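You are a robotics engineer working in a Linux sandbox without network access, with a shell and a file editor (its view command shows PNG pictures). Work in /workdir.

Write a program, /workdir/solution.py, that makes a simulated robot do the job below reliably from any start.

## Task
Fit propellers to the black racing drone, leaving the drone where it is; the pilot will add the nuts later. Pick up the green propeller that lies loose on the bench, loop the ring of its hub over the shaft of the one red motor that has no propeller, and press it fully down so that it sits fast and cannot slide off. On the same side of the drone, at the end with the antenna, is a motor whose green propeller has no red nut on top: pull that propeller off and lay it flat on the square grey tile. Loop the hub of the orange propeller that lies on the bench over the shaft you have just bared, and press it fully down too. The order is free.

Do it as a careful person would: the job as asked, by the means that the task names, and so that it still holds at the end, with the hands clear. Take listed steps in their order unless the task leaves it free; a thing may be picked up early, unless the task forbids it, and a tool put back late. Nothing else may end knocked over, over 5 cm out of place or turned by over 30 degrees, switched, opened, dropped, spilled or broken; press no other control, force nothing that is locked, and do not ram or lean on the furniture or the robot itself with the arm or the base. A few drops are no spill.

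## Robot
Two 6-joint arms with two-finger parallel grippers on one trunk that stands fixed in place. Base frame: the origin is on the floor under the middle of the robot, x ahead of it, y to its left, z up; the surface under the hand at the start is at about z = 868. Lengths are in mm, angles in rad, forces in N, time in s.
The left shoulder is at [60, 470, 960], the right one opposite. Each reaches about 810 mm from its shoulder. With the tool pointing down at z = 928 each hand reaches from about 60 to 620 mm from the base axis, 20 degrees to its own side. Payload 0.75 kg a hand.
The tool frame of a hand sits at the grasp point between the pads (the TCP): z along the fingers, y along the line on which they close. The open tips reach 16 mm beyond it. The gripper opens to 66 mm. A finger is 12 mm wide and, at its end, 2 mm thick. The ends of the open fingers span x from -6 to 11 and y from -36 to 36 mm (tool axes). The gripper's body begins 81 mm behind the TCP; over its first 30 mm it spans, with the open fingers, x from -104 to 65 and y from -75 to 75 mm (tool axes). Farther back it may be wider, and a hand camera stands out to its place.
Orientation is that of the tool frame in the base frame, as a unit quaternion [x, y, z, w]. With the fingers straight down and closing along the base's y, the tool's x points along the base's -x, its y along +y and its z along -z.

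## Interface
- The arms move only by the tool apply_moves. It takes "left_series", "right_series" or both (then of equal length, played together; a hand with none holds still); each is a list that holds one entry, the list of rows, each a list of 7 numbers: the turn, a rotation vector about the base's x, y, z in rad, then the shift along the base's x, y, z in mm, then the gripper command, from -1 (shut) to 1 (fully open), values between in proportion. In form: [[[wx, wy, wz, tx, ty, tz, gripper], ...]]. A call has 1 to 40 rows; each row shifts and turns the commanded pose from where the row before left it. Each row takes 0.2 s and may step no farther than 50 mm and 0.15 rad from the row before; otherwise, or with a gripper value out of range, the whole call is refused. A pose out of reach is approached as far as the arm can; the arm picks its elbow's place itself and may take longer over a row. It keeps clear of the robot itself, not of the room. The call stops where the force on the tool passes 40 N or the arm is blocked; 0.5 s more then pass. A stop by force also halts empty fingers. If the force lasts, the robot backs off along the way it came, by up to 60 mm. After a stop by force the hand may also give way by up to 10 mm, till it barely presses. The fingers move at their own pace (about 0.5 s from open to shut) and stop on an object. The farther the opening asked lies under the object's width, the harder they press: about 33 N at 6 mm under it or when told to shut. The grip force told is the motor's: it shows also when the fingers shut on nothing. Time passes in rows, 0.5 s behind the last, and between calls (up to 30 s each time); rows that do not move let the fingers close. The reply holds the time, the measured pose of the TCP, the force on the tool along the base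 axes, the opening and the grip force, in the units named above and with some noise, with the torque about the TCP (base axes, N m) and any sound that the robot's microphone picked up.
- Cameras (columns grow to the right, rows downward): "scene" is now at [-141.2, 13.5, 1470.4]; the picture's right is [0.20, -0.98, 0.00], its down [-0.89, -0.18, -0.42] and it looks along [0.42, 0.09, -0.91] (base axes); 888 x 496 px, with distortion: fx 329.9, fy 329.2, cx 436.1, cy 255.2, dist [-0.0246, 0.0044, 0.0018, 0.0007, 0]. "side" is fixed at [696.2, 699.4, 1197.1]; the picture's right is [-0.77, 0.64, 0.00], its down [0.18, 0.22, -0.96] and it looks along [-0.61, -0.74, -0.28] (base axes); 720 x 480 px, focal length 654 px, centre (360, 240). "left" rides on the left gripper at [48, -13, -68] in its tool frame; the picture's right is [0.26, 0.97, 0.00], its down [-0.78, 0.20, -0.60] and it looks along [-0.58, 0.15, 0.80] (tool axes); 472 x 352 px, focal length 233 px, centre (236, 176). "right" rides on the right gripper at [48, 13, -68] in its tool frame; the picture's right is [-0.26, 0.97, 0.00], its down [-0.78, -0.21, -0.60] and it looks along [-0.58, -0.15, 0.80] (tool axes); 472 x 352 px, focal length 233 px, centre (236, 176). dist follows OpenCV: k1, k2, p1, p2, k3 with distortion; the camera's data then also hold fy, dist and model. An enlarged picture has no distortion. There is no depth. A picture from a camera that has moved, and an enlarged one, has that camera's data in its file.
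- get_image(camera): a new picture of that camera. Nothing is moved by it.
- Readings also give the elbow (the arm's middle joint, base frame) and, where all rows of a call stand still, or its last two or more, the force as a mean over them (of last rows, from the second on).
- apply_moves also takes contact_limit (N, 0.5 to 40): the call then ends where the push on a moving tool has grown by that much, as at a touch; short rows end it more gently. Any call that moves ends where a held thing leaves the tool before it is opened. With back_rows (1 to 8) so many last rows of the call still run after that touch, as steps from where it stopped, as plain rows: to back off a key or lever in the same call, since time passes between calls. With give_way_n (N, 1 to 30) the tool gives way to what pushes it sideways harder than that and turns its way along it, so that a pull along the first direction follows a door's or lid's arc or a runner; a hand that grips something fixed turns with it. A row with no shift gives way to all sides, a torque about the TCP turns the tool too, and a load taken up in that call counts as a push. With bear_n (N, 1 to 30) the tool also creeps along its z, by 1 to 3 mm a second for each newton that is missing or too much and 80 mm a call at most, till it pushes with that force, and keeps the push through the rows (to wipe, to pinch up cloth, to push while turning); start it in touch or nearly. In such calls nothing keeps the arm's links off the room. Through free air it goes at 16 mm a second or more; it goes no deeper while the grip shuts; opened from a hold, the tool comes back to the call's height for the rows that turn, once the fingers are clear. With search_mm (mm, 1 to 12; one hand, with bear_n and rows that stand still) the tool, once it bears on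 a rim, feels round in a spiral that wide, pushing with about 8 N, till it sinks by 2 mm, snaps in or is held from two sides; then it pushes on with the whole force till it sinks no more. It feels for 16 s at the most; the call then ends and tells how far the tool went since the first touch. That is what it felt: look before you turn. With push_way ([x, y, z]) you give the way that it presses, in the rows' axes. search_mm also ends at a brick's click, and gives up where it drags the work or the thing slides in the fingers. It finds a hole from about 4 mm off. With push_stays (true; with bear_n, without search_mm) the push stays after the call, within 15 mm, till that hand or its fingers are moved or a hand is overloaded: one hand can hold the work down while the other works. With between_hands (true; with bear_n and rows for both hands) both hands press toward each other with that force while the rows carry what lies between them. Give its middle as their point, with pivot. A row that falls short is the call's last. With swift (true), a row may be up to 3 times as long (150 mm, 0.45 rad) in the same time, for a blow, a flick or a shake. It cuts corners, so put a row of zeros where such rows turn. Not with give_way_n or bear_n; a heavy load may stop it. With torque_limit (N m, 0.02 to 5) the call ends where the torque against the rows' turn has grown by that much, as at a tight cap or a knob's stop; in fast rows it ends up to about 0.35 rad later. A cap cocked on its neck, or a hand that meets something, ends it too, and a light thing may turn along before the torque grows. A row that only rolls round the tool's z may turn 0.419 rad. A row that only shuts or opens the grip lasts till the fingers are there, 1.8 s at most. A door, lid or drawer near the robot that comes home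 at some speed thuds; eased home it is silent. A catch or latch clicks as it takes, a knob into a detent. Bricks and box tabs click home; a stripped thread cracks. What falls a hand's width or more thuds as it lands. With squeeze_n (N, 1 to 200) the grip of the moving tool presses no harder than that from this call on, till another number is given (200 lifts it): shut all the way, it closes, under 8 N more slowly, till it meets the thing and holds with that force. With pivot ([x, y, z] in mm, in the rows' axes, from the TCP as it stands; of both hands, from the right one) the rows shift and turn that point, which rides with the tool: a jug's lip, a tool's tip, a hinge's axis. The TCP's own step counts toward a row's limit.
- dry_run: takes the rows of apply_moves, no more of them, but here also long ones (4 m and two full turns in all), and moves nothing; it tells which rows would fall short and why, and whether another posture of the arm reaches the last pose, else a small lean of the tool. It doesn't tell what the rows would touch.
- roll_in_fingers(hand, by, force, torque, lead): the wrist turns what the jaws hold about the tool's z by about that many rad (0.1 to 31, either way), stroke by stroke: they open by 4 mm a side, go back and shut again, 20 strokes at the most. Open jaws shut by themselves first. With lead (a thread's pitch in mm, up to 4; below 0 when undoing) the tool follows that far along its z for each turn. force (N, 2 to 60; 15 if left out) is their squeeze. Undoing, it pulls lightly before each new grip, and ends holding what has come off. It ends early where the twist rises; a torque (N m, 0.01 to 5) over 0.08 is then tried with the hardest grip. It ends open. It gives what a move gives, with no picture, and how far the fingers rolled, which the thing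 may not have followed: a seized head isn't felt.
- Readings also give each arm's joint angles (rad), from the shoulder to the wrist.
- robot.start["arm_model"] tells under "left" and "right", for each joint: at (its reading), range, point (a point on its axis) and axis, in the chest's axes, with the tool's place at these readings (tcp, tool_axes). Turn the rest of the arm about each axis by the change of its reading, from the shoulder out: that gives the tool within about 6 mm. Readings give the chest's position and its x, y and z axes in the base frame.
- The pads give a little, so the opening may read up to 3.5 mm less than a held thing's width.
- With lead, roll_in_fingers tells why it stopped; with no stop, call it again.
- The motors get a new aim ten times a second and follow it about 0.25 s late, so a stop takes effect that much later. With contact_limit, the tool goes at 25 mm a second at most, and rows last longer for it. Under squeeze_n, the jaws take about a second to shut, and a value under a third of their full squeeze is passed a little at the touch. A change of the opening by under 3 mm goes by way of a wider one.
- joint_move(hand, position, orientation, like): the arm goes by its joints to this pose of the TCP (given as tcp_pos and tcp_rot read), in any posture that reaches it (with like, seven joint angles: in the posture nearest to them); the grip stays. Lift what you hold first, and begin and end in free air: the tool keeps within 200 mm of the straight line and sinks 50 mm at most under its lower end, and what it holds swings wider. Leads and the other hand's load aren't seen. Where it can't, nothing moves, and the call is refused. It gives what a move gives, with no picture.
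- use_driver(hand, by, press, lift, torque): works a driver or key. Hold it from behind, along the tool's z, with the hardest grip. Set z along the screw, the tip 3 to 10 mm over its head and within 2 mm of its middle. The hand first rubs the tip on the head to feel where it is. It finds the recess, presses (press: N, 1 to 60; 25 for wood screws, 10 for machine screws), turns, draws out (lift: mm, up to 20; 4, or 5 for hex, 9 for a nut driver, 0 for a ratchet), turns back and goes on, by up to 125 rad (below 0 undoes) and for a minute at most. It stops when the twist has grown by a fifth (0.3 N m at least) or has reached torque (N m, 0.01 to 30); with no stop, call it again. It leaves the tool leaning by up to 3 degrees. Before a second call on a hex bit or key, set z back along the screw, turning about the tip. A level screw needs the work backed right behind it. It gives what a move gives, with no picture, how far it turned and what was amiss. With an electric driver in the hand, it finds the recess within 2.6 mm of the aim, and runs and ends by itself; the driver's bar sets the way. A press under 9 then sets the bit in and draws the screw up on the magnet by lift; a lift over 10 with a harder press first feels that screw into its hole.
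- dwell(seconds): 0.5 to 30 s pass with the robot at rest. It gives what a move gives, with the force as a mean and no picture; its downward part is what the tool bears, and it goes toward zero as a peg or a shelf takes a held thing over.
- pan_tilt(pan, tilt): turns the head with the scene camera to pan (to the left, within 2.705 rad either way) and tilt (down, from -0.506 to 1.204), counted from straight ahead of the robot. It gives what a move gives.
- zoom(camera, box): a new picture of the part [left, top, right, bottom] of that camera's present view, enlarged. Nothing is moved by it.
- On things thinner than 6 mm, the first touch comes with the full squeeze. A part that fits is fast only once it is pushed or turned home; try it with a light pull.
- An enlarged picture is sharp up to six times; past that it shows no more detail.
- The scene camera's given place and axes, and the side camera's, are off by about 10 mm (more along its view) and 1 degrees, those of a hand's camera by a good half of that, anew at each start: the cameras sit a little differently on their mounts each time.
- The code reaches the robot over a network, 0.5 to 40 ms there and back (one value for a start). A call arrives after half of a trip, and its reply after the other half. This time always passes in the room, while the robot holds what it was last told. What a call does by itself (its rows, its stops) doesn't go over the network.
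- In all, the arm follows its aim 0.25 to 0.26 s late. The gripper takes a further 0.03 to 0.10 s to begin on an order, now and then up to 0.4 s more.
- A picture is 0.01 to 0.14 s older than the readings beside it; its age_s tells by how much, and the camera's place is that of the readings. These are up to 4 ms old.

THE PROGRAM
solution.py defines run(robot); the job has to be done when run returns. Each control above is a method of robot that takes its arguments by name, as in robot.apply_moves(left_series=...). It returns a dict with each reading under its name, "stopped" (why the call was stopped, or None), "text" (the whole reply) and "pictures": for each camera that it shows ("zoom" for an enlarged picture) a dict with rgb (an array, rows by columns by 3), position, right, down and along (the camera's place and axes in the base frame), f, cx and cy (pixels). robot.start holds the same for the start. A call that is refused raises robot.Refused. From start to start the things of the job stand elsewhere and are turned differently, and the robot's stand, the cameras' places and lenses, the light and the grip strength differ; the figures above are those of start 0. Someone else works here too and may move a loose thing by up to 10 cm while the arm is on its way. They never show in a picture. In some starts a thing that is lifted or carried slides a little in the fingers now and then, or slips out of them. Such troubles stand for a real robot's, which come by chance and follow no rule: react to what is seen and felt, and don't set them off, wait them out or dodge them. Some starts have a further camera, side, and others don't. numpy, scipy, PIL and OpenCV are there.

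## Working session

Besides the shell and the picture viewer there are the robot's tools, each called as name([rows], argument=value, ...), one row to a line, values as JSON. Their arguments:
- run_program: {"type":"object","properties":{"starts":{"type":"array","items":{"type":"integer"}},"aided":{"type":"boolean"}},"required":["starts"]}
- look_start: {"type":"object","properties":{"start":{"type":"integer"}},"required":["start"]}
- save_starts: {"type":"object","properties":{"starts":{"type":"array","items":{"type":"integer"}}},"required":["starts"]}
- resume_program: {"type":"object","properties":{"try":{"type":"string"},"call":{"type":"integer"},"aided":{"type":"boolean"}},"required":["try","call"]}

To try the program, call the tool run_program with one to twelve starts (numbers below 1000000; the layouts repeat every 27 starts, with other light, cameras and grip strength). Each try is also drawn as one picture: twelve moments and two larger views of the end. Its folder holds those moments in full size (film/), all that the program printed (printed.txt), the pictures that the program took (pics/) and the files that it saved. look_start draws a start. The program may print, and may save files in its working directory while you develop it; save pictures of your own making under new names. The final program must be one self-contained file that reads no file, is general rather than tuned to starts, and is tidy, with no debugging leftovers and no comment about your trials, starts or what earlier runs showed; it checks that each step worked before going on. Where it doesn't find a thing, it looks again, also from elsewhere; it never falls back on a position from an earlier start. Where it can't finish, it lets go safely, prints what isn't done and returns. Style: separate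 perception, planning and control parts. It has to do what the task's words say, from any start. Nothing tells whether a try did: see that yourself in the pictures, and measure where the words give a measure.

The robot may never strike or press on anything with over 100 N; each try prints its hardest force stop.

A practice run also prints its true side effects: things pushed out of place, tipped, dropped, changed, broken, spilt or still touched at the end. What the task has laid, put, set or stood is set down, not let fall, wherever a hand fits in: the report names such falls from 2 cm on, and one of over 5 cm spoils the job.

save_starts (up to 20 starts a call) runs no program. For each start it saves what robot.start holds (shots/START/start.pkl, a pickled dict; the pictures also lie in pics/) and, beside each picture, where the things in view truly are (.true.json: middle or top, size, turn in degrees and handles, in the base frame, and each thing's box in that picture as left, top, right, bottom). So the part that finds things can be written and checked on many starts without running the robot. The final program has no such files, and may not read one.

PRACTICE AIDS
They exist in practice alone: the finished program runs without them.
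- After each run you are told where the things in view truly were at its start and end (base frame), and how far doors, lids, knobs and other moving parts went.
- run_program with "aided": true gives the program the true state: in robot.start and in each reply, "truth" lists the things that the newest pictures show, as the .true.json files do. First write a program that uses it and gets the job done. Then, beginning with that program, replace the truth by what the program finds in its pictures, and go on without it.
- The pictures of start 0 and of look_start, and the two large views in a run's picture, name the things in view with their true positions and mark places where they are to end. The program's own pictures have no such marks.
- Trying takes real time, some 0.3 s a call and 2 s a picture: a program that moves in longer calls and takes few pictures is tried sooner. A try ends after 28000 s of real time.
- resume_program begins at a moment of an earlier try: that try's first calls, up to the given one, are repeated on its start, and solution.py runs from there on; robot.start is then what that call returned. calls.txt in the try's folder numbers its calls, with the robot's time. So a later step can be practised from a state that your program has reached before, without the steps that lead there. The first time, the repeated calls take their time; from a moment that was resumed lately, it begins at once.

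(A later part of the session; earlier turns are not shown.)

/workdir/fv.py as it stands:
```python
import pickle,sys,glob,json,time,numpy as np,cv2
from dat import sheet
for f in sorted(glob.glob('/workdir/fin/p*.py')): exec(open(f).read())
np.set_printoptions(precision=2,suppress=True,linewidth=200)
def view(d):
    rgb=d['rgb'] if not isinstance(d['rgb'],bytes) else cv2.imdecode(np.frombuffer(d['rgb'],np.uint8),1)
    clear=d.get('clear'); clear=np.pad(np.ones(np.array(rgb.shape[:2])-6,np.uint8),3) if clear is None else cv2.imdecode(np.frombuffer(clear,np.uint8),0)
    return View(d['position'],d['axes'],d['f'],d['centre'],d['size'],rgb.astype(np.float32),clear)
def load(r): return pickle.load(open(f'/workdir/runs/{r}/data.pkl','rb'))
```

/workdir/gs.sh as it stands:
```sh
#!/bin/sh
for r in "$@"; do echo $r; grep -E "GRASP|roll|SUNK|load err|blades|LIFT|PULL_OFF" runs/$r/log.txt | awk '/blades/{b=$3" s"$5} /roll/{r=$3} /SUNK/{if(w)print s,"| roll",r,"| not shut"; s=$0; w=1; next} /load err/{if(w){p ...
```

```bash
cd /workdir && grep -v creep runs/031_start21/log.txt | awk '{n=substr($1,2)+0} n>=44 && n<=168' | grep -v "props\|bare \[" | cut -c1-170
```

```text
#46   hub [ 338.02 -132.62  863.84] tilt [ 2.  -0.7] q 0.79
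#52   hub [ 337.85 -132.58  864.03] tilt [ 2.1 -0.7] q 0.79
#56   hub [ 337.84 -132.62  863.97] tilt [ 2.1 -0.8] q 0.79
#56   SUNK [0.12 0.04 0.6 ]
#57   grip 9.0 12.0 15.9
#58   hub [ 338.17 -132.73  863.97] tilt [2.8 0.5] q 0.75
#58   load err [0.21 0.25 0.66] tilt [33.6 -2.8] w 12.0 15.9
#58 LIFT t=72
#59 STOP stopped in row 7 (right hand): the held thing left the tool; the comma
#59 TROUBLE the right arm was stopped: stopped in row 7 (right hand): th
#60   hub [ 339.18 -133.17  863.56] tilt [2.9 1.2] q 0.85
#60 TROUBLE the green propeller has left the fingers
#61   grip 26.0 25.8 0.0
#62     nudge [ 0.  0. 15.] got [-0.2  0.8 14. ] F [ 0.7  0.5 -8.7]
#63   travel right [ 338. -131. 1043.] miss [1.7 5.3 1. ] rot 0.2
#64   travel right [ 330. -300. 1120.] miss [ 1.8  1.9 13.7] rot 1.8
#68 FIND_PROPELLER t=83
#69   travel right [ 315. -158.  983.] miss [-1.6 -4.1  4.4] rot 1.0
#71   hub [ 338.37 -130.73  866.58] tilt [ 1.  -0.9] q 0.81
#72   blades 80.5 sense -1 q 0.79
#72 GRASP t=86
#72   roll -36
#73   travel right [ 340. -131.  912.] miss [-0.2 -4.7 -3.5] rot 0.6
#74   hub [ 340.1  -132.55  865.13] tilt [ 0.  -3.2] q 0.96
#75   blades -160.1 sense -1 q 0.74
#75   roll -36
#76   travel right [ 341. -134.  891.] miss [1.1 4.7 4.4] rot 0.5
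#77   hub [ 341.15 -133.4   866.  ] tilt [-0.8 -3.1] q 0.91
#78     nudge [ -0.3  -5.1 -11.5] got [ -0.7  -3.8 -11.2] F [-0.8  2.   5.4]
#79   hub [ 341.94 -133.53  865.77] tilt [-2.2 -4.1] q 0.75
#80     nudge [ 1.1 -1.1 -9. ] got [  1.5  -1.9 -11.5] F [-0.5  2.5  6.4]
#81     nudge [-0.4  0.8  2.5] got [0.2 0.1 2.5] F [-4.1 -7.9 -2. ]
#81 SINK_ROUND_HUB t=96
#82   hub [ 342.24 -133.95  865.8 ] tilt [-1.8 -4.5] q 0.70
#88   hub [ 342.27 -133.67  865.96] tilt [-1.4 -4.8] q 0.67
#94   hub [ 342.25 -133.66  865.96] tilt [-1.6 -4.7] q 0.70
#100   hub [ 342.04 -133.58  865.88] tilt [-1.7 -4.7] q 0.69
#106   hub [ 341.87 -133.98  866.12] tilt [ 0.5 -1.3] q 0.79
#112   hub [ 341.85 -133.99  865.99] tilt [ 0.9 -1.1] q 0.81
#118   hub [ 341.8  -134.26  865.95] tilt [ 0.9 -0.9] q 0.81
#124   hub [ 341.94 -134.17  865.89] tilt [ 1.1 -0.9] q 0.81
#130   hub [ 341.95 -134.3   865.97] tilt [ 0.9 -1. ] q 0.80
#136   hub [ 342.04 -134.13  866.07] tilt [ 1.1 -1. ] q 0.80
#142   hub [ 342.21 -134.36  866.04] tilt [ 1.  -0.9] q 0.79
#148   hub [ 342.16 -134.17  865.98] tilt [ 1.  -0.9] q 0.80
#154   hub [ 342.09 -134.27  865.79] tilt [ 1. -1.] q 0.80
#159   hub [ 341.98 -134.08  865.79] tilt [ 1.2 -1. ] q 0.79
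#159   SUNK [ 0.48 -0.2   0.75]
#160   grip 9.0 12.2 16.9
#161   hub [ 341.91 -134.62  866.04] tilt [2.4 0.3] q 0.73
#161   load err [0.45 0.26 0.36] tilt [32.9 -3. ] w 12.2 16.9
#161 LIFT t=253
#162     nudge [ 0.  0. 10.] got [ 0.6 -0.9  9.3] F [ 2.2  0.8 -8.8]
#163   hub [ 342.53 -135.6   875.39] tilt [2.4 2. ] q 0.75
#163   load err [0.47 0.28 0.32] tilt [32.5 -3.3] w 12.2 16.3
#164   travel right [ 343. -135.  951.] miss [ 1.1  2.3 -1.3] rot 0.3
#164 FIND_MOTOR t=257
#165 STOP stopped in row 11 (right hand): the held thing left the tool; the comm
#165 heard: thud, thud
#165 TROUBLE the right arm was stopped: stopped in row 11 (right hand): t
#166   hub [207.63 101.26 965.93] tilt [-0.3  2.7] q 0.10
#166   hub [212.39 108.45 948.71] tilt [-6.1  3.1] q 0.17
#166   hub [212.61 108.82 947.61] tilt [-6.   4.9] q 0.19
#166 TROUBLE the green propeller has left the fingers
#167   grip 26.0 26.2 0.0
#168     nudge [ 0.  0. 15.] got [ 1.4 -0.4 15.9] F [-1.5 -7.6 -6.3]
```

```bash
cd /workdir && grep -v creep runs/031_start23/log.txt | awk '{n=substr($1,2)+0} n>=215 && n<=552' | grep -v "green\|beside\|ring moved\|tile" | cut -c1-150 | awk 'NR<=135'
```

```text
#215   travel left [ 344.  369. 1023.] miss [-5.2  3.7 -1.4] rot 0.1
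#216   travel left [344. 369. 907.] miss [ 4.  -1.2  7.3] rot 0.9
#217   hub [347.56 367.86 910.26] tilt [-0.9  0.4] q 0.92
#217   load err [ 0.46 -0.12  0.96] tilt [28.3  1.1] w 12.0 11.3
#218     nudge [ -4.1   1.2 -23.3] got [ -3.6   0.8 -24.4] F [ 0.5 -1.4  9.1]
#219     nudge [-0.2  0.2 -2.5] got [-0.2  1.  -3.6] F [-1.1 -2.4  7.1]
#220     nudge [-0.1 -0.3 -2.5] got [ 1.3 -0.8 -4.1] F [ 0.3 -3.2  8.4]
#221     nudge [-0.8  0.1 -2.5] got [-1.1  0.9 -3.2] F [ 2.5 -2.5  9.8]
#222     nudge [-0.2 -0.4 -2.5] got [ 0.5 -0.1 -0.3] F [ 2.3  0.4 13.2]
#222 LET_GO t=266
#223   grip 26.0 26.0 0.0
#224     nudge [0.8 0.5 5.1] got [-3.   1.8 -0.1] F [-4.1  1.2 -7.3]
#225     nudge [ 3.5 -1.2 20.2] got [ 3.4 -0.8 22.1] F [  1.9   2.1 -12.6]
#226   travel left [ 344.  370. 1043.] miss [ 4.1 -2.9 -1.3] rot 0.3
#227   travel left [ 330.  300. 1120.] miss [-1.   1.4  6.6] rot 1.0
#233   props ['orange', True] {} 
#233   props ['orange', True] {} 
#233   props ['orange', False] {} 
#233   props ['orange', False] {} (416,-278 0.59)
#235   bare [] {} (603,113 0.95) (597,73 0.94) (349,-23 0.70) (389,247 0.68) (229,93 0.65) (493,433 0.41) (423,471 0.36) (459,453 0.34) (581,37 0.31) 
#235   bare [] {} (603,114 0.95) (597,74 0.94) (347,-24 0.70) (231,94 0.65) (683,-384 0.36) (581,38 0.34) (615,-428 0.34) (685,-424 0.34) (615,-468 0.
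#235 FIND_PROPELLER t=276
#236   travel right [ 371. -283.  983.] miss [-1.6  1.5  5.1] rot 1.0
#237   props ['orange', False] {} (406,-275 0.78)
#238   hub [ 404.88 -275.86  873.3 ] tilt [-1.1  0.5] q 0.57
#239   blades 64.0 sense 1 q 0.92
#239 GRASP t=284
#239   roll -19
#240   travel right [ 405. -275.  919.] miss [-0.1 -1.5 -0.4] rot 0.6
#241   hub [ 399.05 -273.03  870.02] tilt [-2.5  0.1] q 0.60
#242   blades 65.0 sense 1 q 0.91
#242   roll -19
#243   travel right [ 398. -273.  896.] miss [ 2.  -1.4 -0.9] rot 0.3
#244   hub [ 397.05 -270.33  871.14] tilt [-3.   1.2] q 0.61
#245     nudge [-3.8  4.4 -6. ] got [-3.2  4.  -7.7] F [2.2 0.6 6.9]
#246   hub [ 396.6  -269.49  871.11] tilt [-3.   1.6] q 0.66
#247     nudge [-0.6  1.2 -6.8] got [-0.   1.1 -7. ] F [1.7 2.5 6.6]
#247 SINK_ROUND_HUB t=292
#248   hub [ 396.23 -269.08  871.16] tilt [-3.   1.8] q 0.65
#254   hub [ 395.73 -268.61  871.03] tilt [-2.8  1.7] q 0.67
#260   hub [ 395.77 -268.68  870.94] tilt [-2.8  1.7] q 0.66
#266   hub [ 395.82 -268.46  870.93] tilt [-2.6  1.8] q 0.66
#272   hub [ 395.79 -268.54  870.94] tilt [-2.4  1.8] q 0.67
#276   hub [ 395.81 -268.52  870.88] tilt [-2.6  1.8] q 0.68
#276   SUNK [0.09 0.12 0.42]
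#277   grip 9.0 12.4 11.2
#278   hub [ 396.5  -268.32  871.34] tilt [-2.2  1.8] q 0.68
#278   load err [0.91 0.14 0.5 ] tilt [30.2 -1.3] w 12.4 11.2
#278 LIFT t=349
#279     nudge [ 0.  0. 10.] got [-1.7 -0.7 11.2] F [ -0.7  -1.  -11.5]
#280   hub [ 394.78 -268.8   882.61] tilt [-1.9  1.4] q 0.66
#280   load err [ 0.89 -0.03  0.39] tilt [28.8 -0.3] w 12.4 12.1
#281   travel right [ 395. -269.  951.] miss [ 2.4  0.3 -2. ] rot 0.2
#281 FIND_MOTOR t=352
#282   travel right [318. -49. 956.] miss [ 3.5 -0.3  9. ] rot 1.3
#283   hub [321.53 -50.07 958.12] tilt [-1.5 -1.5] q 0.75
#283   load err [-0.19  0.05  2.83] tilt [29.1 -0.2] w 11.2 8.9
#284   blades -177.0 sense 1 q 0.88
#284   bare [] {} (230,79 0.82) (352,-27 0.36)
#285   travel right [324. -34. 948.] miss [ 0.3 -0.8  1. ] rot 0.3
#286   hub [323.35 -35.37 942.69] tilt [0.  0.1] q 0.74
#286   load err [-0.2   0.05  2.81] tilt [29.3 -0.4] w 11.2 8.5
#287   motor [345.45 -21.92 902.52] tilt [-3.7  0.7] q 0.62
#287 APPROACH_SHAFT t=356
#288   travel right [321. -26. 938.] miss [1.2 2.  4.8] rot 0.4
#289   hub [322.1  -25.02 936.  ] tilt [-3.9  1. ] q 0.76
#289   load err [-0.21  0.06  2.7 ] tilt [29.6 -0.8] w 11.2 8.7
#290   motor [344.54 -20.18 903.68] tilt [-3.5  0.7] q 0.59
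#291     nudge [20.8  5.2 -6.4] got [16.5  4.3 -9.7] F [ -8.2 -15.   -0.2]
#292     nudge [4.3 1.  3.3] got [4.9 0.2 1.8] F [ -8.8 -15.1  -2.2]
#293     nudge [-0.3  0.7 -3. ] got [ 1.2  2.1 -2.2] F [1.4 4.2 6.2]
#294     nudge [-1.5 -1.4 -0.8] got [-0.5 -1.6 -1. ] F [ 0.5 -0.8 -1.7]
#294 LOOP_OVER_SHAFT t=366
#295   hub [344.16 -20.22 924.83] tilt [-4.2  1.9] q 0.75
#295   load err [-0.21  0.06  2.73] tilt [29.5 -1.4] w 11.2 8.4
#299   hub [344.26 -19.2  924.78] tilt [-4.2  2. ] q 0.75
#299   load err [-0.21  0.05  2.77] tilt [29.5 -1.7] w 11.2 8.5
#303   hub [344.55 -17.99 925.23] tilt [-4.   2.1] q 0.74
#303   load err [-0.21  0.08  2.65] tilt [29.9 -1.7] w 11.2 8.9
#307   hub [344.2  -16.33 925.81] tilt [-4.2  2.1] q 0.76
#307   load err [-0.21  0.07  2.69] tilt [29.9 -1.8] w 11.2 8.8
#311   hub [344.8  -15.7  924.29] tilt [-4.5  2.2] q 0.74
#311   load err [-0.21  0.07  2.69] tilt [29.5 -2.1] w 11.2 9.0
#315   hub [344.88 -15.2  924.28] tilt [-4.2  2.3] q 0.73
#315   load err [-0.21  0.07  2.69] tilt [29.8 -2. ] w 11.2 8.4
#319   hub [344.78 -14.53 923.75] tilt [-4.2  2.5] q 0.72
#319   load err [-0.21  0.09  2.62] tilt [29.9 -2.1] w 11.2 8.0
#323   hub [343.86 -13.91 922.93] tilt [-4.   2.3] q 0.75
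#323   load err [-0.22  0.08  2.64] tilt [29.9 -1.8] w 11.2 9.0
#327   hub [344.37 -14.18 922.21] tilt [-4.2  2.2] q 0.75
#327   load err [-0.21  0.07  2.67] tilt [29.8 -1.8] w 11.2 9.0
#331   hub [344.79 -14.05 922.11] tilt [-4.4  2.6] q 0.74
#331   load err [-0.22  0.08  2.67] tilt [29.8 -2.3] w 11.2 8.7
#335   hub [344.72 -13.97 921.51] tilt [-4.6  2.8] q 0.73
#335   load err [-0.22  0.09  2.67] tilt [29.8 -2.6] w 11.2 8.7
#339   hub [344.73 -14.13 920.42] tilt [-4.8  3. ] q 0.73
#339   load err [-0.22  0.09  2.65] tilt [29.5 -2.8] w 11.2 8.9
#343   hub [344.77 -14.21 919.44] tilt [-4.3  2.9] q 0.75
#343   load err [-0.22  0.07  2.72] tilt [29.9 -2.4] w 11.2 9.3
#347   hub [344.49 -14.46 918.79] tilt [-4.5  2.5] q 0.73
#347   load err [-0.22  0.07  2.67] tilt [29.5 -2.2] w 11.2 8.7
#351   hub [344.3  -15.23 917.24] tilt [-3.9  2.8] q 0.74
#351   load err [-0.22  0.07  2.7 ] tilt [30.1 -2. ] w 11.2 8.7
#355   hub [344.63 -14.16 917.37] tilt [-4.   2.5] q 0.74
#355   load err [-0.22  0.07  2.68] tilt [30.  -1.9] w 11.2 8.7
#359   hub [345.34 -13.49 917.25] tilt [-4.1  2.7] q 0.74
#359   load err [-0.22  0.07  2.7 ] tilt [30.  -2.2] w 11.2 8.9
#363   hub [344.78 -14.04 916.56] tilt [-3.9  3.7] q 0.73
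#363   load err [-0.11  0.04  2.75] tilt [30.7 -2.7] w 11.2 8.5
#363 PRESS_HOME t=487
#364     nudge [-0.2 -0.5 -2.5] got [ 0.2  0.6 -0.8] F [2.3 7.4 5.4]
#365     nudge [-0.4 -1.1 -2.5] got [ 0.   0.1 -0.9] F [ 3.6 10.9  6.8]
#366     nudge [-0.4 -1.3 -2.5] got [-0.  -1.3 -2.2] F [2.3 8.2 4.4]
#367     nudge [-0.2  0.  -2.5] got [ 0.  -0.5 -1.6] F [1.  5.3 5.1]
#368     nudge [-0.2  0.5 -2.5] got [ 0.6  0.6 -3.8] F [0.  4.3 5.6]
#369     nudge [-0.5 -0.2 -2.5] got [ 0.5 -0.  -5.6] F [0.  3.4 7.2]
#370     nudge [-0.7 -0.2 -2.5] got [ 0.2 -0.3 -1.8] F [1.  2.1 5.8]
#371     nudge [-0.8  0.1 -2.6] got [ 0.6  0.3 -0.5] F [1.5 4.3 8.4]
#371 LET_GO t=501
#372   grip 26.0 26.0 0.5
#373     nudge [-0.   0.4  5.4] got [-1.6 -0.2  2.5] F [ -4.9 -11.8  -3.8]
#374     nudge [ 0.4  1.4 17.9] got [-1.1  2.1 15.7] F [ 0.7 -1.5 -8.5]
#375   travel right [ 344.  -12. 1043.] miss [2.4 7.3 2.5] rot 0.3
#376   travel right [ 330. -300. 1120.] miss [ 3.2  2.8 21.4] rot 1.6
#378   props ['orange', True] {} (359,-16 0.74)
#378   props ['orange', True] {} (359,-16 0.75)
#378   props ['orange', False] {} 
#378   props ['orange', False] {} 
#378 FIND_PROPELLER t=512
#379   travel right [322. -42. 983.] miss [ -3.8 -10.8  -2.7] rot 0.9
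#380   props ['orange', True] {} (350,-11 0.80)
#381   hub [350.22 -13.71 899.23] tilt [-0.  1.] q 0.38
#382   blades 86.5 sense 1 q 0.86
#383   travel right [ 278. -109.  983.] miss [ 1.3  4.7 -3.6] rot 0.8
#384   props ['orange', True] {} 
```

View /workdir/runs/031_start23/film.png

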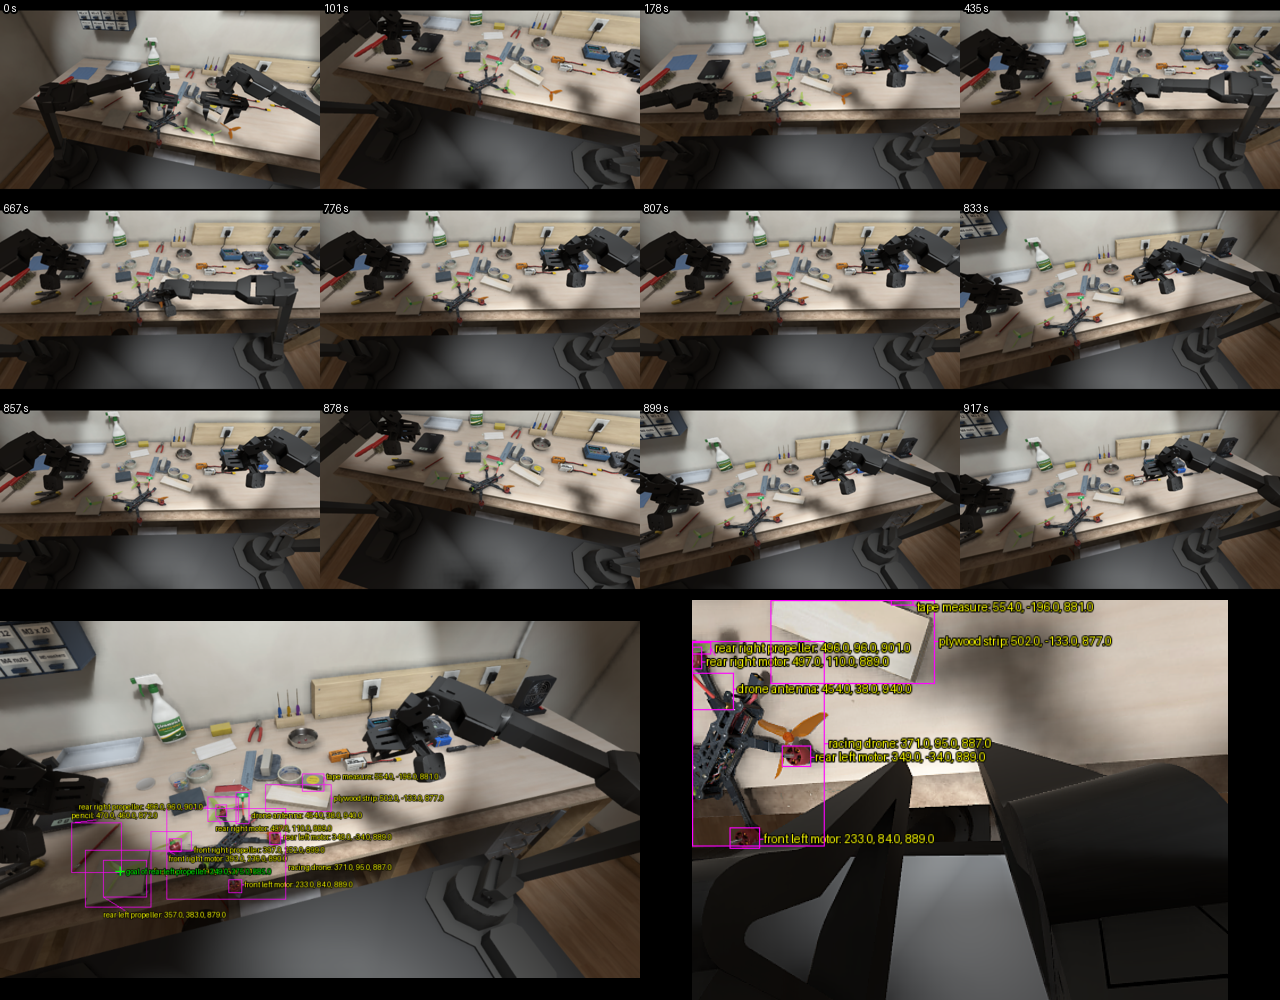

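```bash
cd /workdir && grep -v creep runs/031_start23/log.txt | awk '{n=substr($1,2)+0} n>=284 && n<=364' | grep "ring moved\|motor \[" | cut -c1-150; python show.py 031_start23 "287:motor,290:motor,295:hub,299:hub,303:hub,307:hub,319:hub,363:hub" 4 1.3; cat show.py
```

```text
#287   motor [345.45 -21.92 902.52] tilt [-3.7  0.7] q 0.62
#287   ring moved [-0.05 -0.   -0.  ] q 0.79
#290   motor [344.54 -20.18 903.68] tilt [-3.5  0.7] q 0.59
#290   ring moved [-0.05 -0.   -0.  ] q 0.88
#295   ring moved [1.7  1.6  0.09] q 0.50
#299   ring moved [-0.3   1.45 -0.04] q 0.44
#303   ring moved [ 0.05  1.35 -0.01] q 0.54
#307   ring moved [0.35 1.15 0.01] q 0.45
#311   ring moved [-0.4  -0.7  -0.02] q 0.47
#315   ring moved [-0.1   0.4  -0.01] q 0.59
#319   ring moved [ 0.    0.55 -0.01] q 0.56
#323   ring moved [-0.4   0.75 -0.03] q 0.36
#327   ring moved [-0.1   0.1  -0.01] q 0.48
#331   ring moved [0.1 0.1 0. ] q 0.49
#335   ring moved [-0.15 -0.   -0.01] q 0.47
#339   ring moved [ 0.05 -0.25  0.01] q 0.56
#343   ring moved [-0.1 -0.2 -0. ] q 0.57
#347   ring moved [-0.2  -0.25 -0.01] q 0.49
#351   ring moved [-0.15  0.45 -0.01] q 0.48
#355   ring moved [1.45 0.7  0.08] q 0.43
#359   ring moved [-1.25 -0.6  -0.07] q 0.52
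#363   ring moved [-0.25 -0.35 -0.01] q 0.49
import sys
from fv import *
run=sys.argv[1]; D=load(run); want=sys.argv[2].split(','); cols=int(sys.argv[3]) if len(sys.argv)>3 else 4; gain=float(sys.argv[4]) if len(sys.argv)>4 else 1.2
def ok(k):
    n=int(k.split()[1])
    for w in want:
        w,_,kind=w.partition(':'); a,_,b=w.partition('-')
        if int(a)<=n<=int(b or a) and kind in k: return True
ks=[k for k in D if ok(k)]; ims=[]
for k in ks:
    d=D[k]; v=view(d); im=(np.clip(v.rgb*gain,0,255)*(.75+.25*v.clear[...,None])).astype(np.uint8); M=[]
    if 'place' in d:
        r=Pose(d['place'],d['pax']); paint=dict(green=GREEN,orange=ORANGE).get(d['paint'])
        parts=hub_parts(paint) if 'hub' in k else BELL_PARTS+SHAFT_PARTS if 'motor' in k else BELL_PARTS if 'bell' in k else TILE_PARTS if 'tile' in k or 'traced' in k else []
        M=[p for part in parts for p in outline(v,part,r,8)[1]]
        if 'blades' in k: M=v.project(np.vstack(propeller_bodies(Propeller(r.place,r.axes,0,paint,d['sense']))[1:]))
    for p in M: cv2.circle(im,tuple(np.round((p-.5)*16).astype(int).tolist()),14,(0,0,255),-1,cv2.LINE_AA,4)
    ims.append(im)
sheet(ims,'v/a.jpg',cols,472 if cols>2 else 888,labels=[k.split(' ',1)[1] for k in ks])
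```

View /workdir/v/a.jpg

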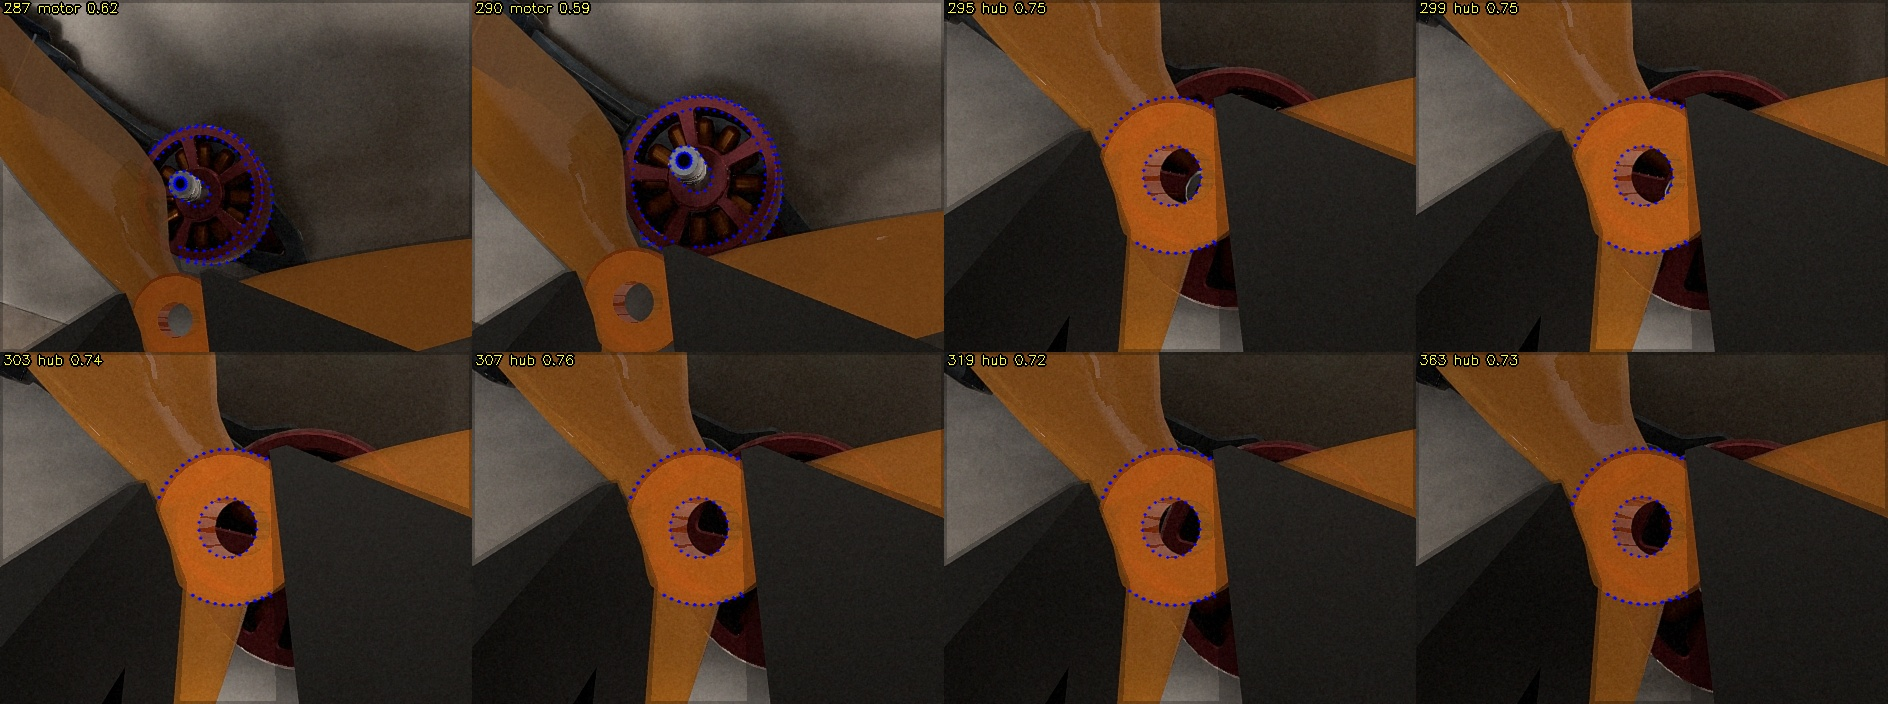

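```bash
cd /workdir && for r in runs/027* runs/030* runs/031*; do echo -n "$r: "; awk '/LOOP_OVER/{on=1; printf "\n   "} /PRESS_HOME|APPROACH|TROUBLE/{on=0} on&&/ring moved/{gsub(/[\[\]]/," "); d=sqrt($4*$4+$5*$5); printf "%.1f/%s ", d, substr($NF,2)}' $r/log.txt | cut -c1-190; echo; done
```

```text
runs/027_start13: 
   0.5/.89 0.0/.89 0.3/.89 0.2/.89 0.2/.89 0.1/.89 0.3/.89 0.3/.89 0.1/.89 0.1/.88 
   1.0/.49 0.2/.47 0.1/.42 0.1/.59 0.2/.86 0.4/.91 0.3/.91 0.1/.91 0.2/.92 0.1/.91 0.1/.92 0.2/.92 0.1/.92 0.1/.92 0.3/.93 0.4/.93 0.1/.93 0.4/.93 

runs/027_start3: 
   1.0/.48 0.2/.89 0.3/.91 0.3/.93 0.1/.94 0.2/.94 0.2/.94 0.1/.94 0.4/.94 0.2/.95 0.2/.94 
   1.2/.93 0.2/.94 0.0/.94 0.1/.94 0.2/.95 0.2/.95 0.2/.95 0.1/.95 0.1/.95 0.0/.95 0.1/.95 0.1/.95 

runs/027_start4: 
   1.4/.80 0.3/.80 0.2/.82 0.2/.83 0.3/.80 0.1/.82 0.1/.81 0.1/.82 0.2/.80 
   1.0/.89 0.4/.88 0.2/.88 0.3/.88 0.1/.90 0.1/.89 0.1/.89 0.2/.90 0.2/.89 0.1/.90 0.2/.91 0.1/.91 0.1/.90 0.1/.91 0.1/.90 0.1/.90 0.2/.91 

runs/027_start5: 
   2.5/.13 2.8/.25 0.4/.32 0.4/.36 0.4/.37 0.6/.39 0.5/.46 0.1/.52 0.1/.85 0.2/.71 0.2/.86 0.1/.86 0.1/.89 0.2/.88 0.2/.89 
   2.4/.18 0.6/.74 0.1/.58 0.1/.51 0.1/.82 0.2/.68 0.2/.53 0.1/.88 0.1/.89 0.1/.87 0.2/.88 0.1/.89 0.1/.88 0.2/.88 0.1/.89 

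runs/030_start14: 
   1.5/.17 1.4/.90 0.4/.87 0.2/.67 0.3/.58 0.2/.85 0.3/.89 0.3/.90 0.0/.90 0.0/.89 0.2/.90 0.1/.89 0.2/.91 0.1/.91 0.1/.91 0.2/.91 0.1/.92 0.2/.91 
   0.7/.78 0.1/.59 0.4/.66 0.1/.62 0.4/.77 0.1/.88 0.1/.90 0.3/.89 0.0/.88 0.3/.90 0.4/.90 0.3/.90 

runs/030_start15: 
   0.8/.65 0.1/.80 0.2/.87 0.2/.89 0.2/.91 0.1/.91 0.1/.91 0.2/.91 0.1/.92 0.1/.91 0.4/.92 0.4/.92 0.2/.92 0.0/.92 
   0.8/.87 0.2/.88 0.1/.88 0.2/.90 0.2/.90 0.1/.90 0.4/.90 0.3/.90 0.1/.90 0.1/.91 0.1/.91 0.1/.91 0.2/.92 0.1/.91 0.4/.92 0.1/.92 0.3/.92 0.2/.92 

runs/030_start16: 
   0.3/.36 0.5/.88 0.4/.92 0.1/.93 0.2/.93 0.1/.94 0.1/.94 0.2/.94 0.1/.94 0.2/.94 0.1/.94 
   1.4/.63 0.1/.87 0.2/.90 0.2/.90 0.1/.90 0.1/.90 0.1/.91 0.1/.91 0.1/.91 0.1/.91 0.2/.91 0.3/.92 0.1/.92 0.1/.93 0.3/.93 

runs/030_start17: 
   0.7/.42 0.1/.60 0.2/.86 0.2/.89 0.2/.91 0.3/.91 0.1/.91 0.2/.90 0.1/.91 0.1/.91 0.2/.91 0.1/.91 0.1/.91 0.2/.91 
   0.4/.88 0.1/.90 0.1/.90 0.2/.89 0.1/.91 0.2/.90 0.2/.91 0.1/.91 0.1/.92 0.2/.91 0.1/.92 0.1/.92 0.2/.92 0.2/.93 

runs/031_start18: 
   0.7/.82 0.1/.91 0.1/.91 0.1/.90 0.1/.91 0.1/.91 0.1/.91 0.3/.92 0.2/.92 0.3/.92 0.4/.92 0.3/.92 0.1/.92 
   2.5/.35 0.6/.62 0.3/.86 0.2/.88 0.3/.87 0.4/.87 0.1/.87 0.2/.88 0.3/.87 0.2/.87 0.1/.87 0.1/.88 

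runs/031_start19: 
   0.6/.90 0.4/.90 0.1/.73 0.2/.81 0.3/.90 0.2/.91 0.1/.91 0.2/.91 0.2/.91 0.1/.91 0.1/.91 0.2/.91 
   0.9/.91 0.4/.93 0.2/.93 0.1/.92 0.2/.92 0.3/.93 0.1/.93 0.3/.93 0.1/.93 0.1/.93 0.0/.93 0.3/.93 0.2/.93 

runs/031_start20: 
   1.1/.90 0.1/.91 0.2/.91 0.1/.91 0.3/.91 0.4/.93 0.2/.86 0.1/.93 0.2/.93 0.1/.94 0.5/.94 0.3/.94 0.2/.94 0.4/.94 
   1.4/.90 0.1/.89 0.1/.90 0.1/.91 0.1/.61 0.4/.71 0.0/.64 0.3/.61 0.1/.60 0.1/.62 0.2/.88 0.3/.92 0.1/.91 0.1/.92 0.1/.92 0.1/.93 

runs/031_start21: 
   1.4/.89 0.1/.90 0.1/.89 0.1/.87 0.0/.55 0.3/.84 0.2/.90 0.1/.89 0.2/.91 0.1/.90 0.3/.90 0.1/.91 0.3/.91 

runs/031_start22: 
   1.5/.19 1.3/.36 1.2/.53 0.1/.67 0.2/.69 0.2/.84 0.3/.81 0.4/.84 0.1/.85 0.2/.84 0.2/.85 0.1/.86 
   1.9/.38 2.2/.48 1.2/.43 0.6/.41 0.8/.47 0.9/.51 0.6/.48 0.7/.44 0.7/.42 1.0/.41 1.6/.43 0.8/.46 1.5/.47 1.6/.46 1.6/.52 0.9/.43 1.5/.40 0.3/.40 0.3/.41 1.4/.41 0.9/.41 0.4/.43 1.4/.41 1.2
   2.2/.46 1.4/.48 1.4/.44 0.8/.51 0.8/.44 1.5/.42 0.5/.48 0.8/.49 0.6/.48 0.7/.43 1.1/.42 0.6/.42 1.7/.40 0.7/.40 0.5/.41 
   2.3/.36 0.5/.54 0.1/.53 0.8/.55 0.2/.81 0.1/.87 0.2/.84 0.1/.86 0.1/.83 0.2/.83 0.3/.84 0.1/.83 0.5/.85 0.1/.83 0.5/.84 0.1/.85 0.2/.86 0.1/.85 

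runs/031_start23: 
   2.3/.50 1.5/.44 1.4/.54 1.2/.45 0.8/.47 0.4/.59 0.6/.56 0.8/.36 0.1/.48 0.1/.49 0.1/.47 0.3/.56 0.2/.57 0.3/.49 0.5/.48 1.6/.43 1.4/.52 0.4/.49 
```

```bash
cd /workdir && grep -v "creep\|beside" runs/031_start20/log.txt | awk '{n=substr($1,2)+0} n>=445 && n<=680' | grep -v "props\|bare \[\|tile\|travel\|  hub\|blades\|roll" | cut -c1-120; ./gs.sh 031_start18 031_start19 031_start20 031_start22
```

```text
#445   load err [ 1.13 -0.12  0.73] tilt [32. -0.] w 12.3 14.7
#445   ring moved [-0.    0.15 -0.  ] q 0.91
#449   load err [ 1.14 -0.1   0.75] tilt [31.8 -0.1] w 12.3 14.6
#449   ring moved [ 0.1   0.05 -0.  ] q 0.92
#453   load err [ 1.14 -0.11  0.75] tilt [31.9 -0.2] w 12.3 15.4
#453   ring moved [-0.   0.1 -0. ] q 0.92
#457   load err [ 1.14 -0.11  0.75] tilt [31.8 -0.2] w 12.3 15.2
#457   ring moved [ 0.05 -0.   -0.  ] q 0.93
#457 PRESS_HOME t=710
#458     nudge [-0.   0.1 -2.5] got [ 0.2  0.7 -1.1] F [1.1 4.7 6.2]
#459     nudge [-0.3 -0.7 -2.5] got [ 0.5  0.3 -2.4] F [-1.   1.8  7.1]
#460     nudge [-0.9 -1.  -2.5] got [ 0.4 -1.1 -1.6] F [0.5 4.  6.9]
#461     nudge [-1.3  0.1 -2.5] got [-0.2 -0.6 -2.5] F [1.2 1.5 6. ]
#462     nudge [-1.2  0.6 -2.5] got [-0.3  0.5 -2.7] F [1.6 2.  6.8]
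#463     nudge [-1.   0.1 -2.5] got [-0.7  0.7 -1.7] F [2.3 2.6 7.2]
#464 heard: snap
#464     nudge [-0.3 -0.7 -2.5] got [ 0.1 -0.3 -1.1] F [0.1 1.7 9.2]
#465     nudge [-0.4 -0.4 -1.5] got [ 0.1  0.  -0.1] F [-0.6  1.4  8.7]
#465 LET_GO t=724
#466 heard: pop
#466   grip 26.0 26.2 0.0
#467     nudge [0.7 1.  5.4] got [-1.1 -2.5  0.5] F [-3.8 -9.4 -4. ]
#468     nudge [ 2.   3.6 19.9] got [ 1.4  4.  17.2] F [ -1.   -0.7 -10.8]
#472 FIND_PROPELLER t=735
#484 GRASP t=743
#490     nudge [ 1.2 -1.8 -3.9] got [ 0.9 -0.2 -3. ] F [1.  3.5 7. ]
#491     nudge [ 0.2 -1.6 -0.9] got [ 0.7 -1.6 -0.8] F [ 2.3  5.4 -0.5]
#493     nudge [-0.3  0.2 -8.6] got [ 0.9 -1.2 -9.3] F [0.2 2.5 6.7]
#494     nudge [-1.2  1.3  0.8] got [-0.2  0.7 -1.5] F [ -5.7 -15.4  -0.5]
#494 SINK_ROUND_HUB t=754
#521 heard: snap
#522   SUNK [ 0.05 -0.04  0.39]
#523   grip 9.0 12.3 15.5
#524   load err [0.75 0.01 0.8 ] tilt [30.3 -3. ] w 12.3 15.5
#524 PRESS_HOME t=808
#525     nudge [ 0.  -0.1 -1.5] got [0.6 0.6 0.2] F [0.2 4.3 9.3]
#525 LET_GO t=810
#526 heard: pop
#526   grip 26.0 26.2 0.1
#527     nudge [0.4 1.1 5.2] got [-1.2 -1.3  0.3] F [-0.3 -6.6 -2.5]
#528     nudge [ 1.4  3.3 19.8] got [ 0.9  5.4 18. ] F [ 0.4 -0.2 -9.7]
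#532 FIND_PROPELLER t=821
#536 GRASP t=824
#542     nudge [ -1.5  -3.8 -13.5] got [  0.2  -1.9 -14.7] F [0.  2.7 6.8]
#543     nudge [-1.8 -1.8  1.2] got [-2.9 -5.  -1.8] F [-1.5 -7.5 -6.6]
#545     nudge [ 1.9  2.6 -5. ] got [ 2.6  4.4 -2.2] F [-0.4  3.7  6.6]
#546     nudge [-0.8 -1.8 -2.8] got [-0.  -2.4 -2.7] F [1.  4.3 5.2]
#546 SINK_ROUND_HUB t=835
#575 heard: snap
#578   SUNK [ 0.31 -0.38  0.36]
#579 heard: pop
#579   grip 9.0 12.3 15.5
#580   load err [0.82 0.03 0.66] tilt [30.2 -3.1] w 12.3 15.5
#580 PRESS_HOME t=897
#581 heard: snap
#581     nudge [ 0.1 -0.1 -2.5] got [ 0.6  0.6 -0.4] F [0.4 2.7 9.8]
#582     nudge [-0.6 -0.7 -1.5] got [ 0.1  0.  -0.1] F [0.2 2.3 9.5]
#582 LET_GO t=901
#583 heard: pop
#583   grip 26.0 26.2 0.1
#584     nudge [0.4 0.8 5.3] got [-2.1 -2.2 -1.3] F [-3.5 -9.5 -4.5]
#585     nudge [ 1.8  3.7 21.6] got [ 2.2  4.4 20.2] F [  0.   -0.1 -10.5]
#589 FIND_PROPELLER t=912
#593 GRASP t=915
#599     nudge [ -2.6  -3.9 -13.9] got [ -1.9  -3.9 -13.2] F [0.8 1.8 6.7]
#601     nudge [ 0.1 -0.1 -9.4] got [-0.5 -0.3 -9.1] F [0.3 1.8 6.7]
#601 SINK_ROUND_HUB t=922
#622   SUNK [0.33 0.16 0.63]
#623   grip 9.0 12.3 15.1
#624   load err [ 0.85 -0.09  0.56] tilt [32.8  0.4] w 12.3 15.1
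#624 PRESS_HOME t=963
#625     nudge [-0.1 -0.1 -2.5] got [0.9 1.1 0.1] F [-0.3  3.5  5.4]
#626 heard: snap
#626     nudge [-1.  -1.2 -2.4] got [ 0.5  0.1 -0.2] F [-0.3  3.4  9. ]
#627     nudge [-1.4 -1.4 -1.4] got [ 0.  -0.2 -0.1] F [5.1 8.5 4.6]
#627 LET_GO t=968
#628 heard: pop
#628   grip 26.0 26.2 0.0
#629     nudge [0.8 0.8 5.4] got [-3.9 -3.9 -1.4] F [-1.7 -8.2 -5.5]
#630     nudge [ 5.2  5.2 21.8] got [ 4.2  6.6 21.5] F [  0.4   0.3 -10. ]
#634 FIND_PROPELLER t=979
#638 GRASP t=983
#644     nudge [ -0.5  -3.7 -11.6] got [  0.9  -3.5 -11.4] F [0.  2.4 6.8]
#646     nudge [-0.6 -0.3 -8.2] got [ 0.7  0.2 -7.6] F [-0.6  3.2  6.2]
#646 SINK_ROUND_HUB t=990
#673   SUNK [ 0.09 -0.06  0.47]
#674 heard: snap
#674   grip 9.0 12.3 15.2
#675   load err [0.88 0.04 0.69] tilt [31.3 -2.4] w 12.3 15.2
#675 PRESS_HOME t=1043
#676     nudge [ 0.  -0.1 -1.5] got [ 0.6  0.9 -0.4] F [0.5 4.  6.9]
#676 LET_GO t=1045
#677   grip 26.0 26.2 0.1
#678     nudge [0.6 0.8 5.3] got [-0.9 -0.7  1.9] F [ -3.9 -10.   -3.9]
#679     nudge [ 1.4  2.3 18.3] got [ 0.9  2.4 15.9] F [-0.4  0.3 -9.5]
031_start18
#69 SUNK [ 0.01 -0.14 0.58] | 62.0 s-1 roll -46 | #71 [ 0.84 -0. 1.02] tilt [30.5 -0.7] w 12.2 16.3
#218 SUNK [ 0.12 -0.28 0.54] | 1.0 s1 roll 11 | #220 [ 0.5 -0.03 0.71] tilt [31.4 1.1] w 12.3 12.1
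#291 SUNK [ 0.24 -0.16 0.61] | 62.5 s1 roll -18 | #293 [1.17 0.08 0.86] tilt [28.1 -0.6] w 12.2 15.9
031_start19
#63 SUNK [ 0.5 -0.13 0.58] | 177.0 s-1 roll -56 | #65 [0.6 0.05 0.46] tilt [30. 1.] w 12.3 16.3
#199 SUNK [-0.17 -0.03 0.45] | 119.5 s1 roll 11 | #201 [0.46 0.11 0.91] tilt [30. -0.6] w 12.0 13.2
#289 SUNK [-0.12 0.37 0.68] | 58.0 s1 roll -26 | #291 [-0.13 -0.15 0.34] tilt [30.7 4.2] w 12.3 16.3
031_start20
#66 SUNK [0.57 0.27 0.72] | 178.5 s-1 roll -58 | #68 [ 1.16 -0.01 0.91] tilt [31.5 -1. ] w 12.3 15.2
#225 SUNK [-0.24 -0.08 0.4 ] | 2.0 s1 roll 13 | #227 [-0.03 0.05 0.69] tilt [29.6 0.8] w 12.3 15.8
#325 SUNK [ 0.06 -0.19 0.46] | 179.0 s1 roll -27 | #327 [1.38 0.01 1.63] tilt [31.4 -1.6] w 12.3 15.6
#377 SUNK [0.43 0.01 0.64] | -64.0 s1 roll -30 | #379 [1.17 0.01 0.92] tilt [32.3 -1.8] w 12.3 15.0
#522 SUNK [ 0.05 -0.04 0.39] | 91.5 s1 roll -24 | #524 [0.75 0.01 0.8 ] tilt [30.3 -3. ] w 12.3 15.5
#578 SUNK [ 0.31 -0.38 0.36] | 89.5 s1 roll -25 | #580 [0.82 0.03 0.66] tilt [30.2 -3.1] w 12.3 15.5
#622 SUNK [0.33 0.16 0.63] | 89.0 s1 roll -26 | #624 [ 0.85 -0.09 0.56] tilt [32.8 0.4] w 12.3 15.1
#673 SUNK [ 0.09 -0.06 0.47] | 88.0 s1 roll -27 | #675 [0.88 0.04 0.69] tilt [31.3 -2.4] w 12.3 15.2
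031_start22
#72 SUNK [0.26 0.12 0.99] | 63.0 s-1 roll -45 | #74 [0.32 0.09 0.93] tilt [31.1 -3.1] w 12.4 16.6
#208 SUNK [-0.15 0.22 0.4 ] | 2.0 s1 roll 10 | #210 [ 0.38 -0. 0.62] tilt [29. -0.9] w 12.1 12.5
#295 SUNK [ 0.02 -0.02 0.66] | 63.0 s1 roll -17 | #297 [0.8 0.11 1.05] tilt [30. -0.9] w 11.9 16.0
```

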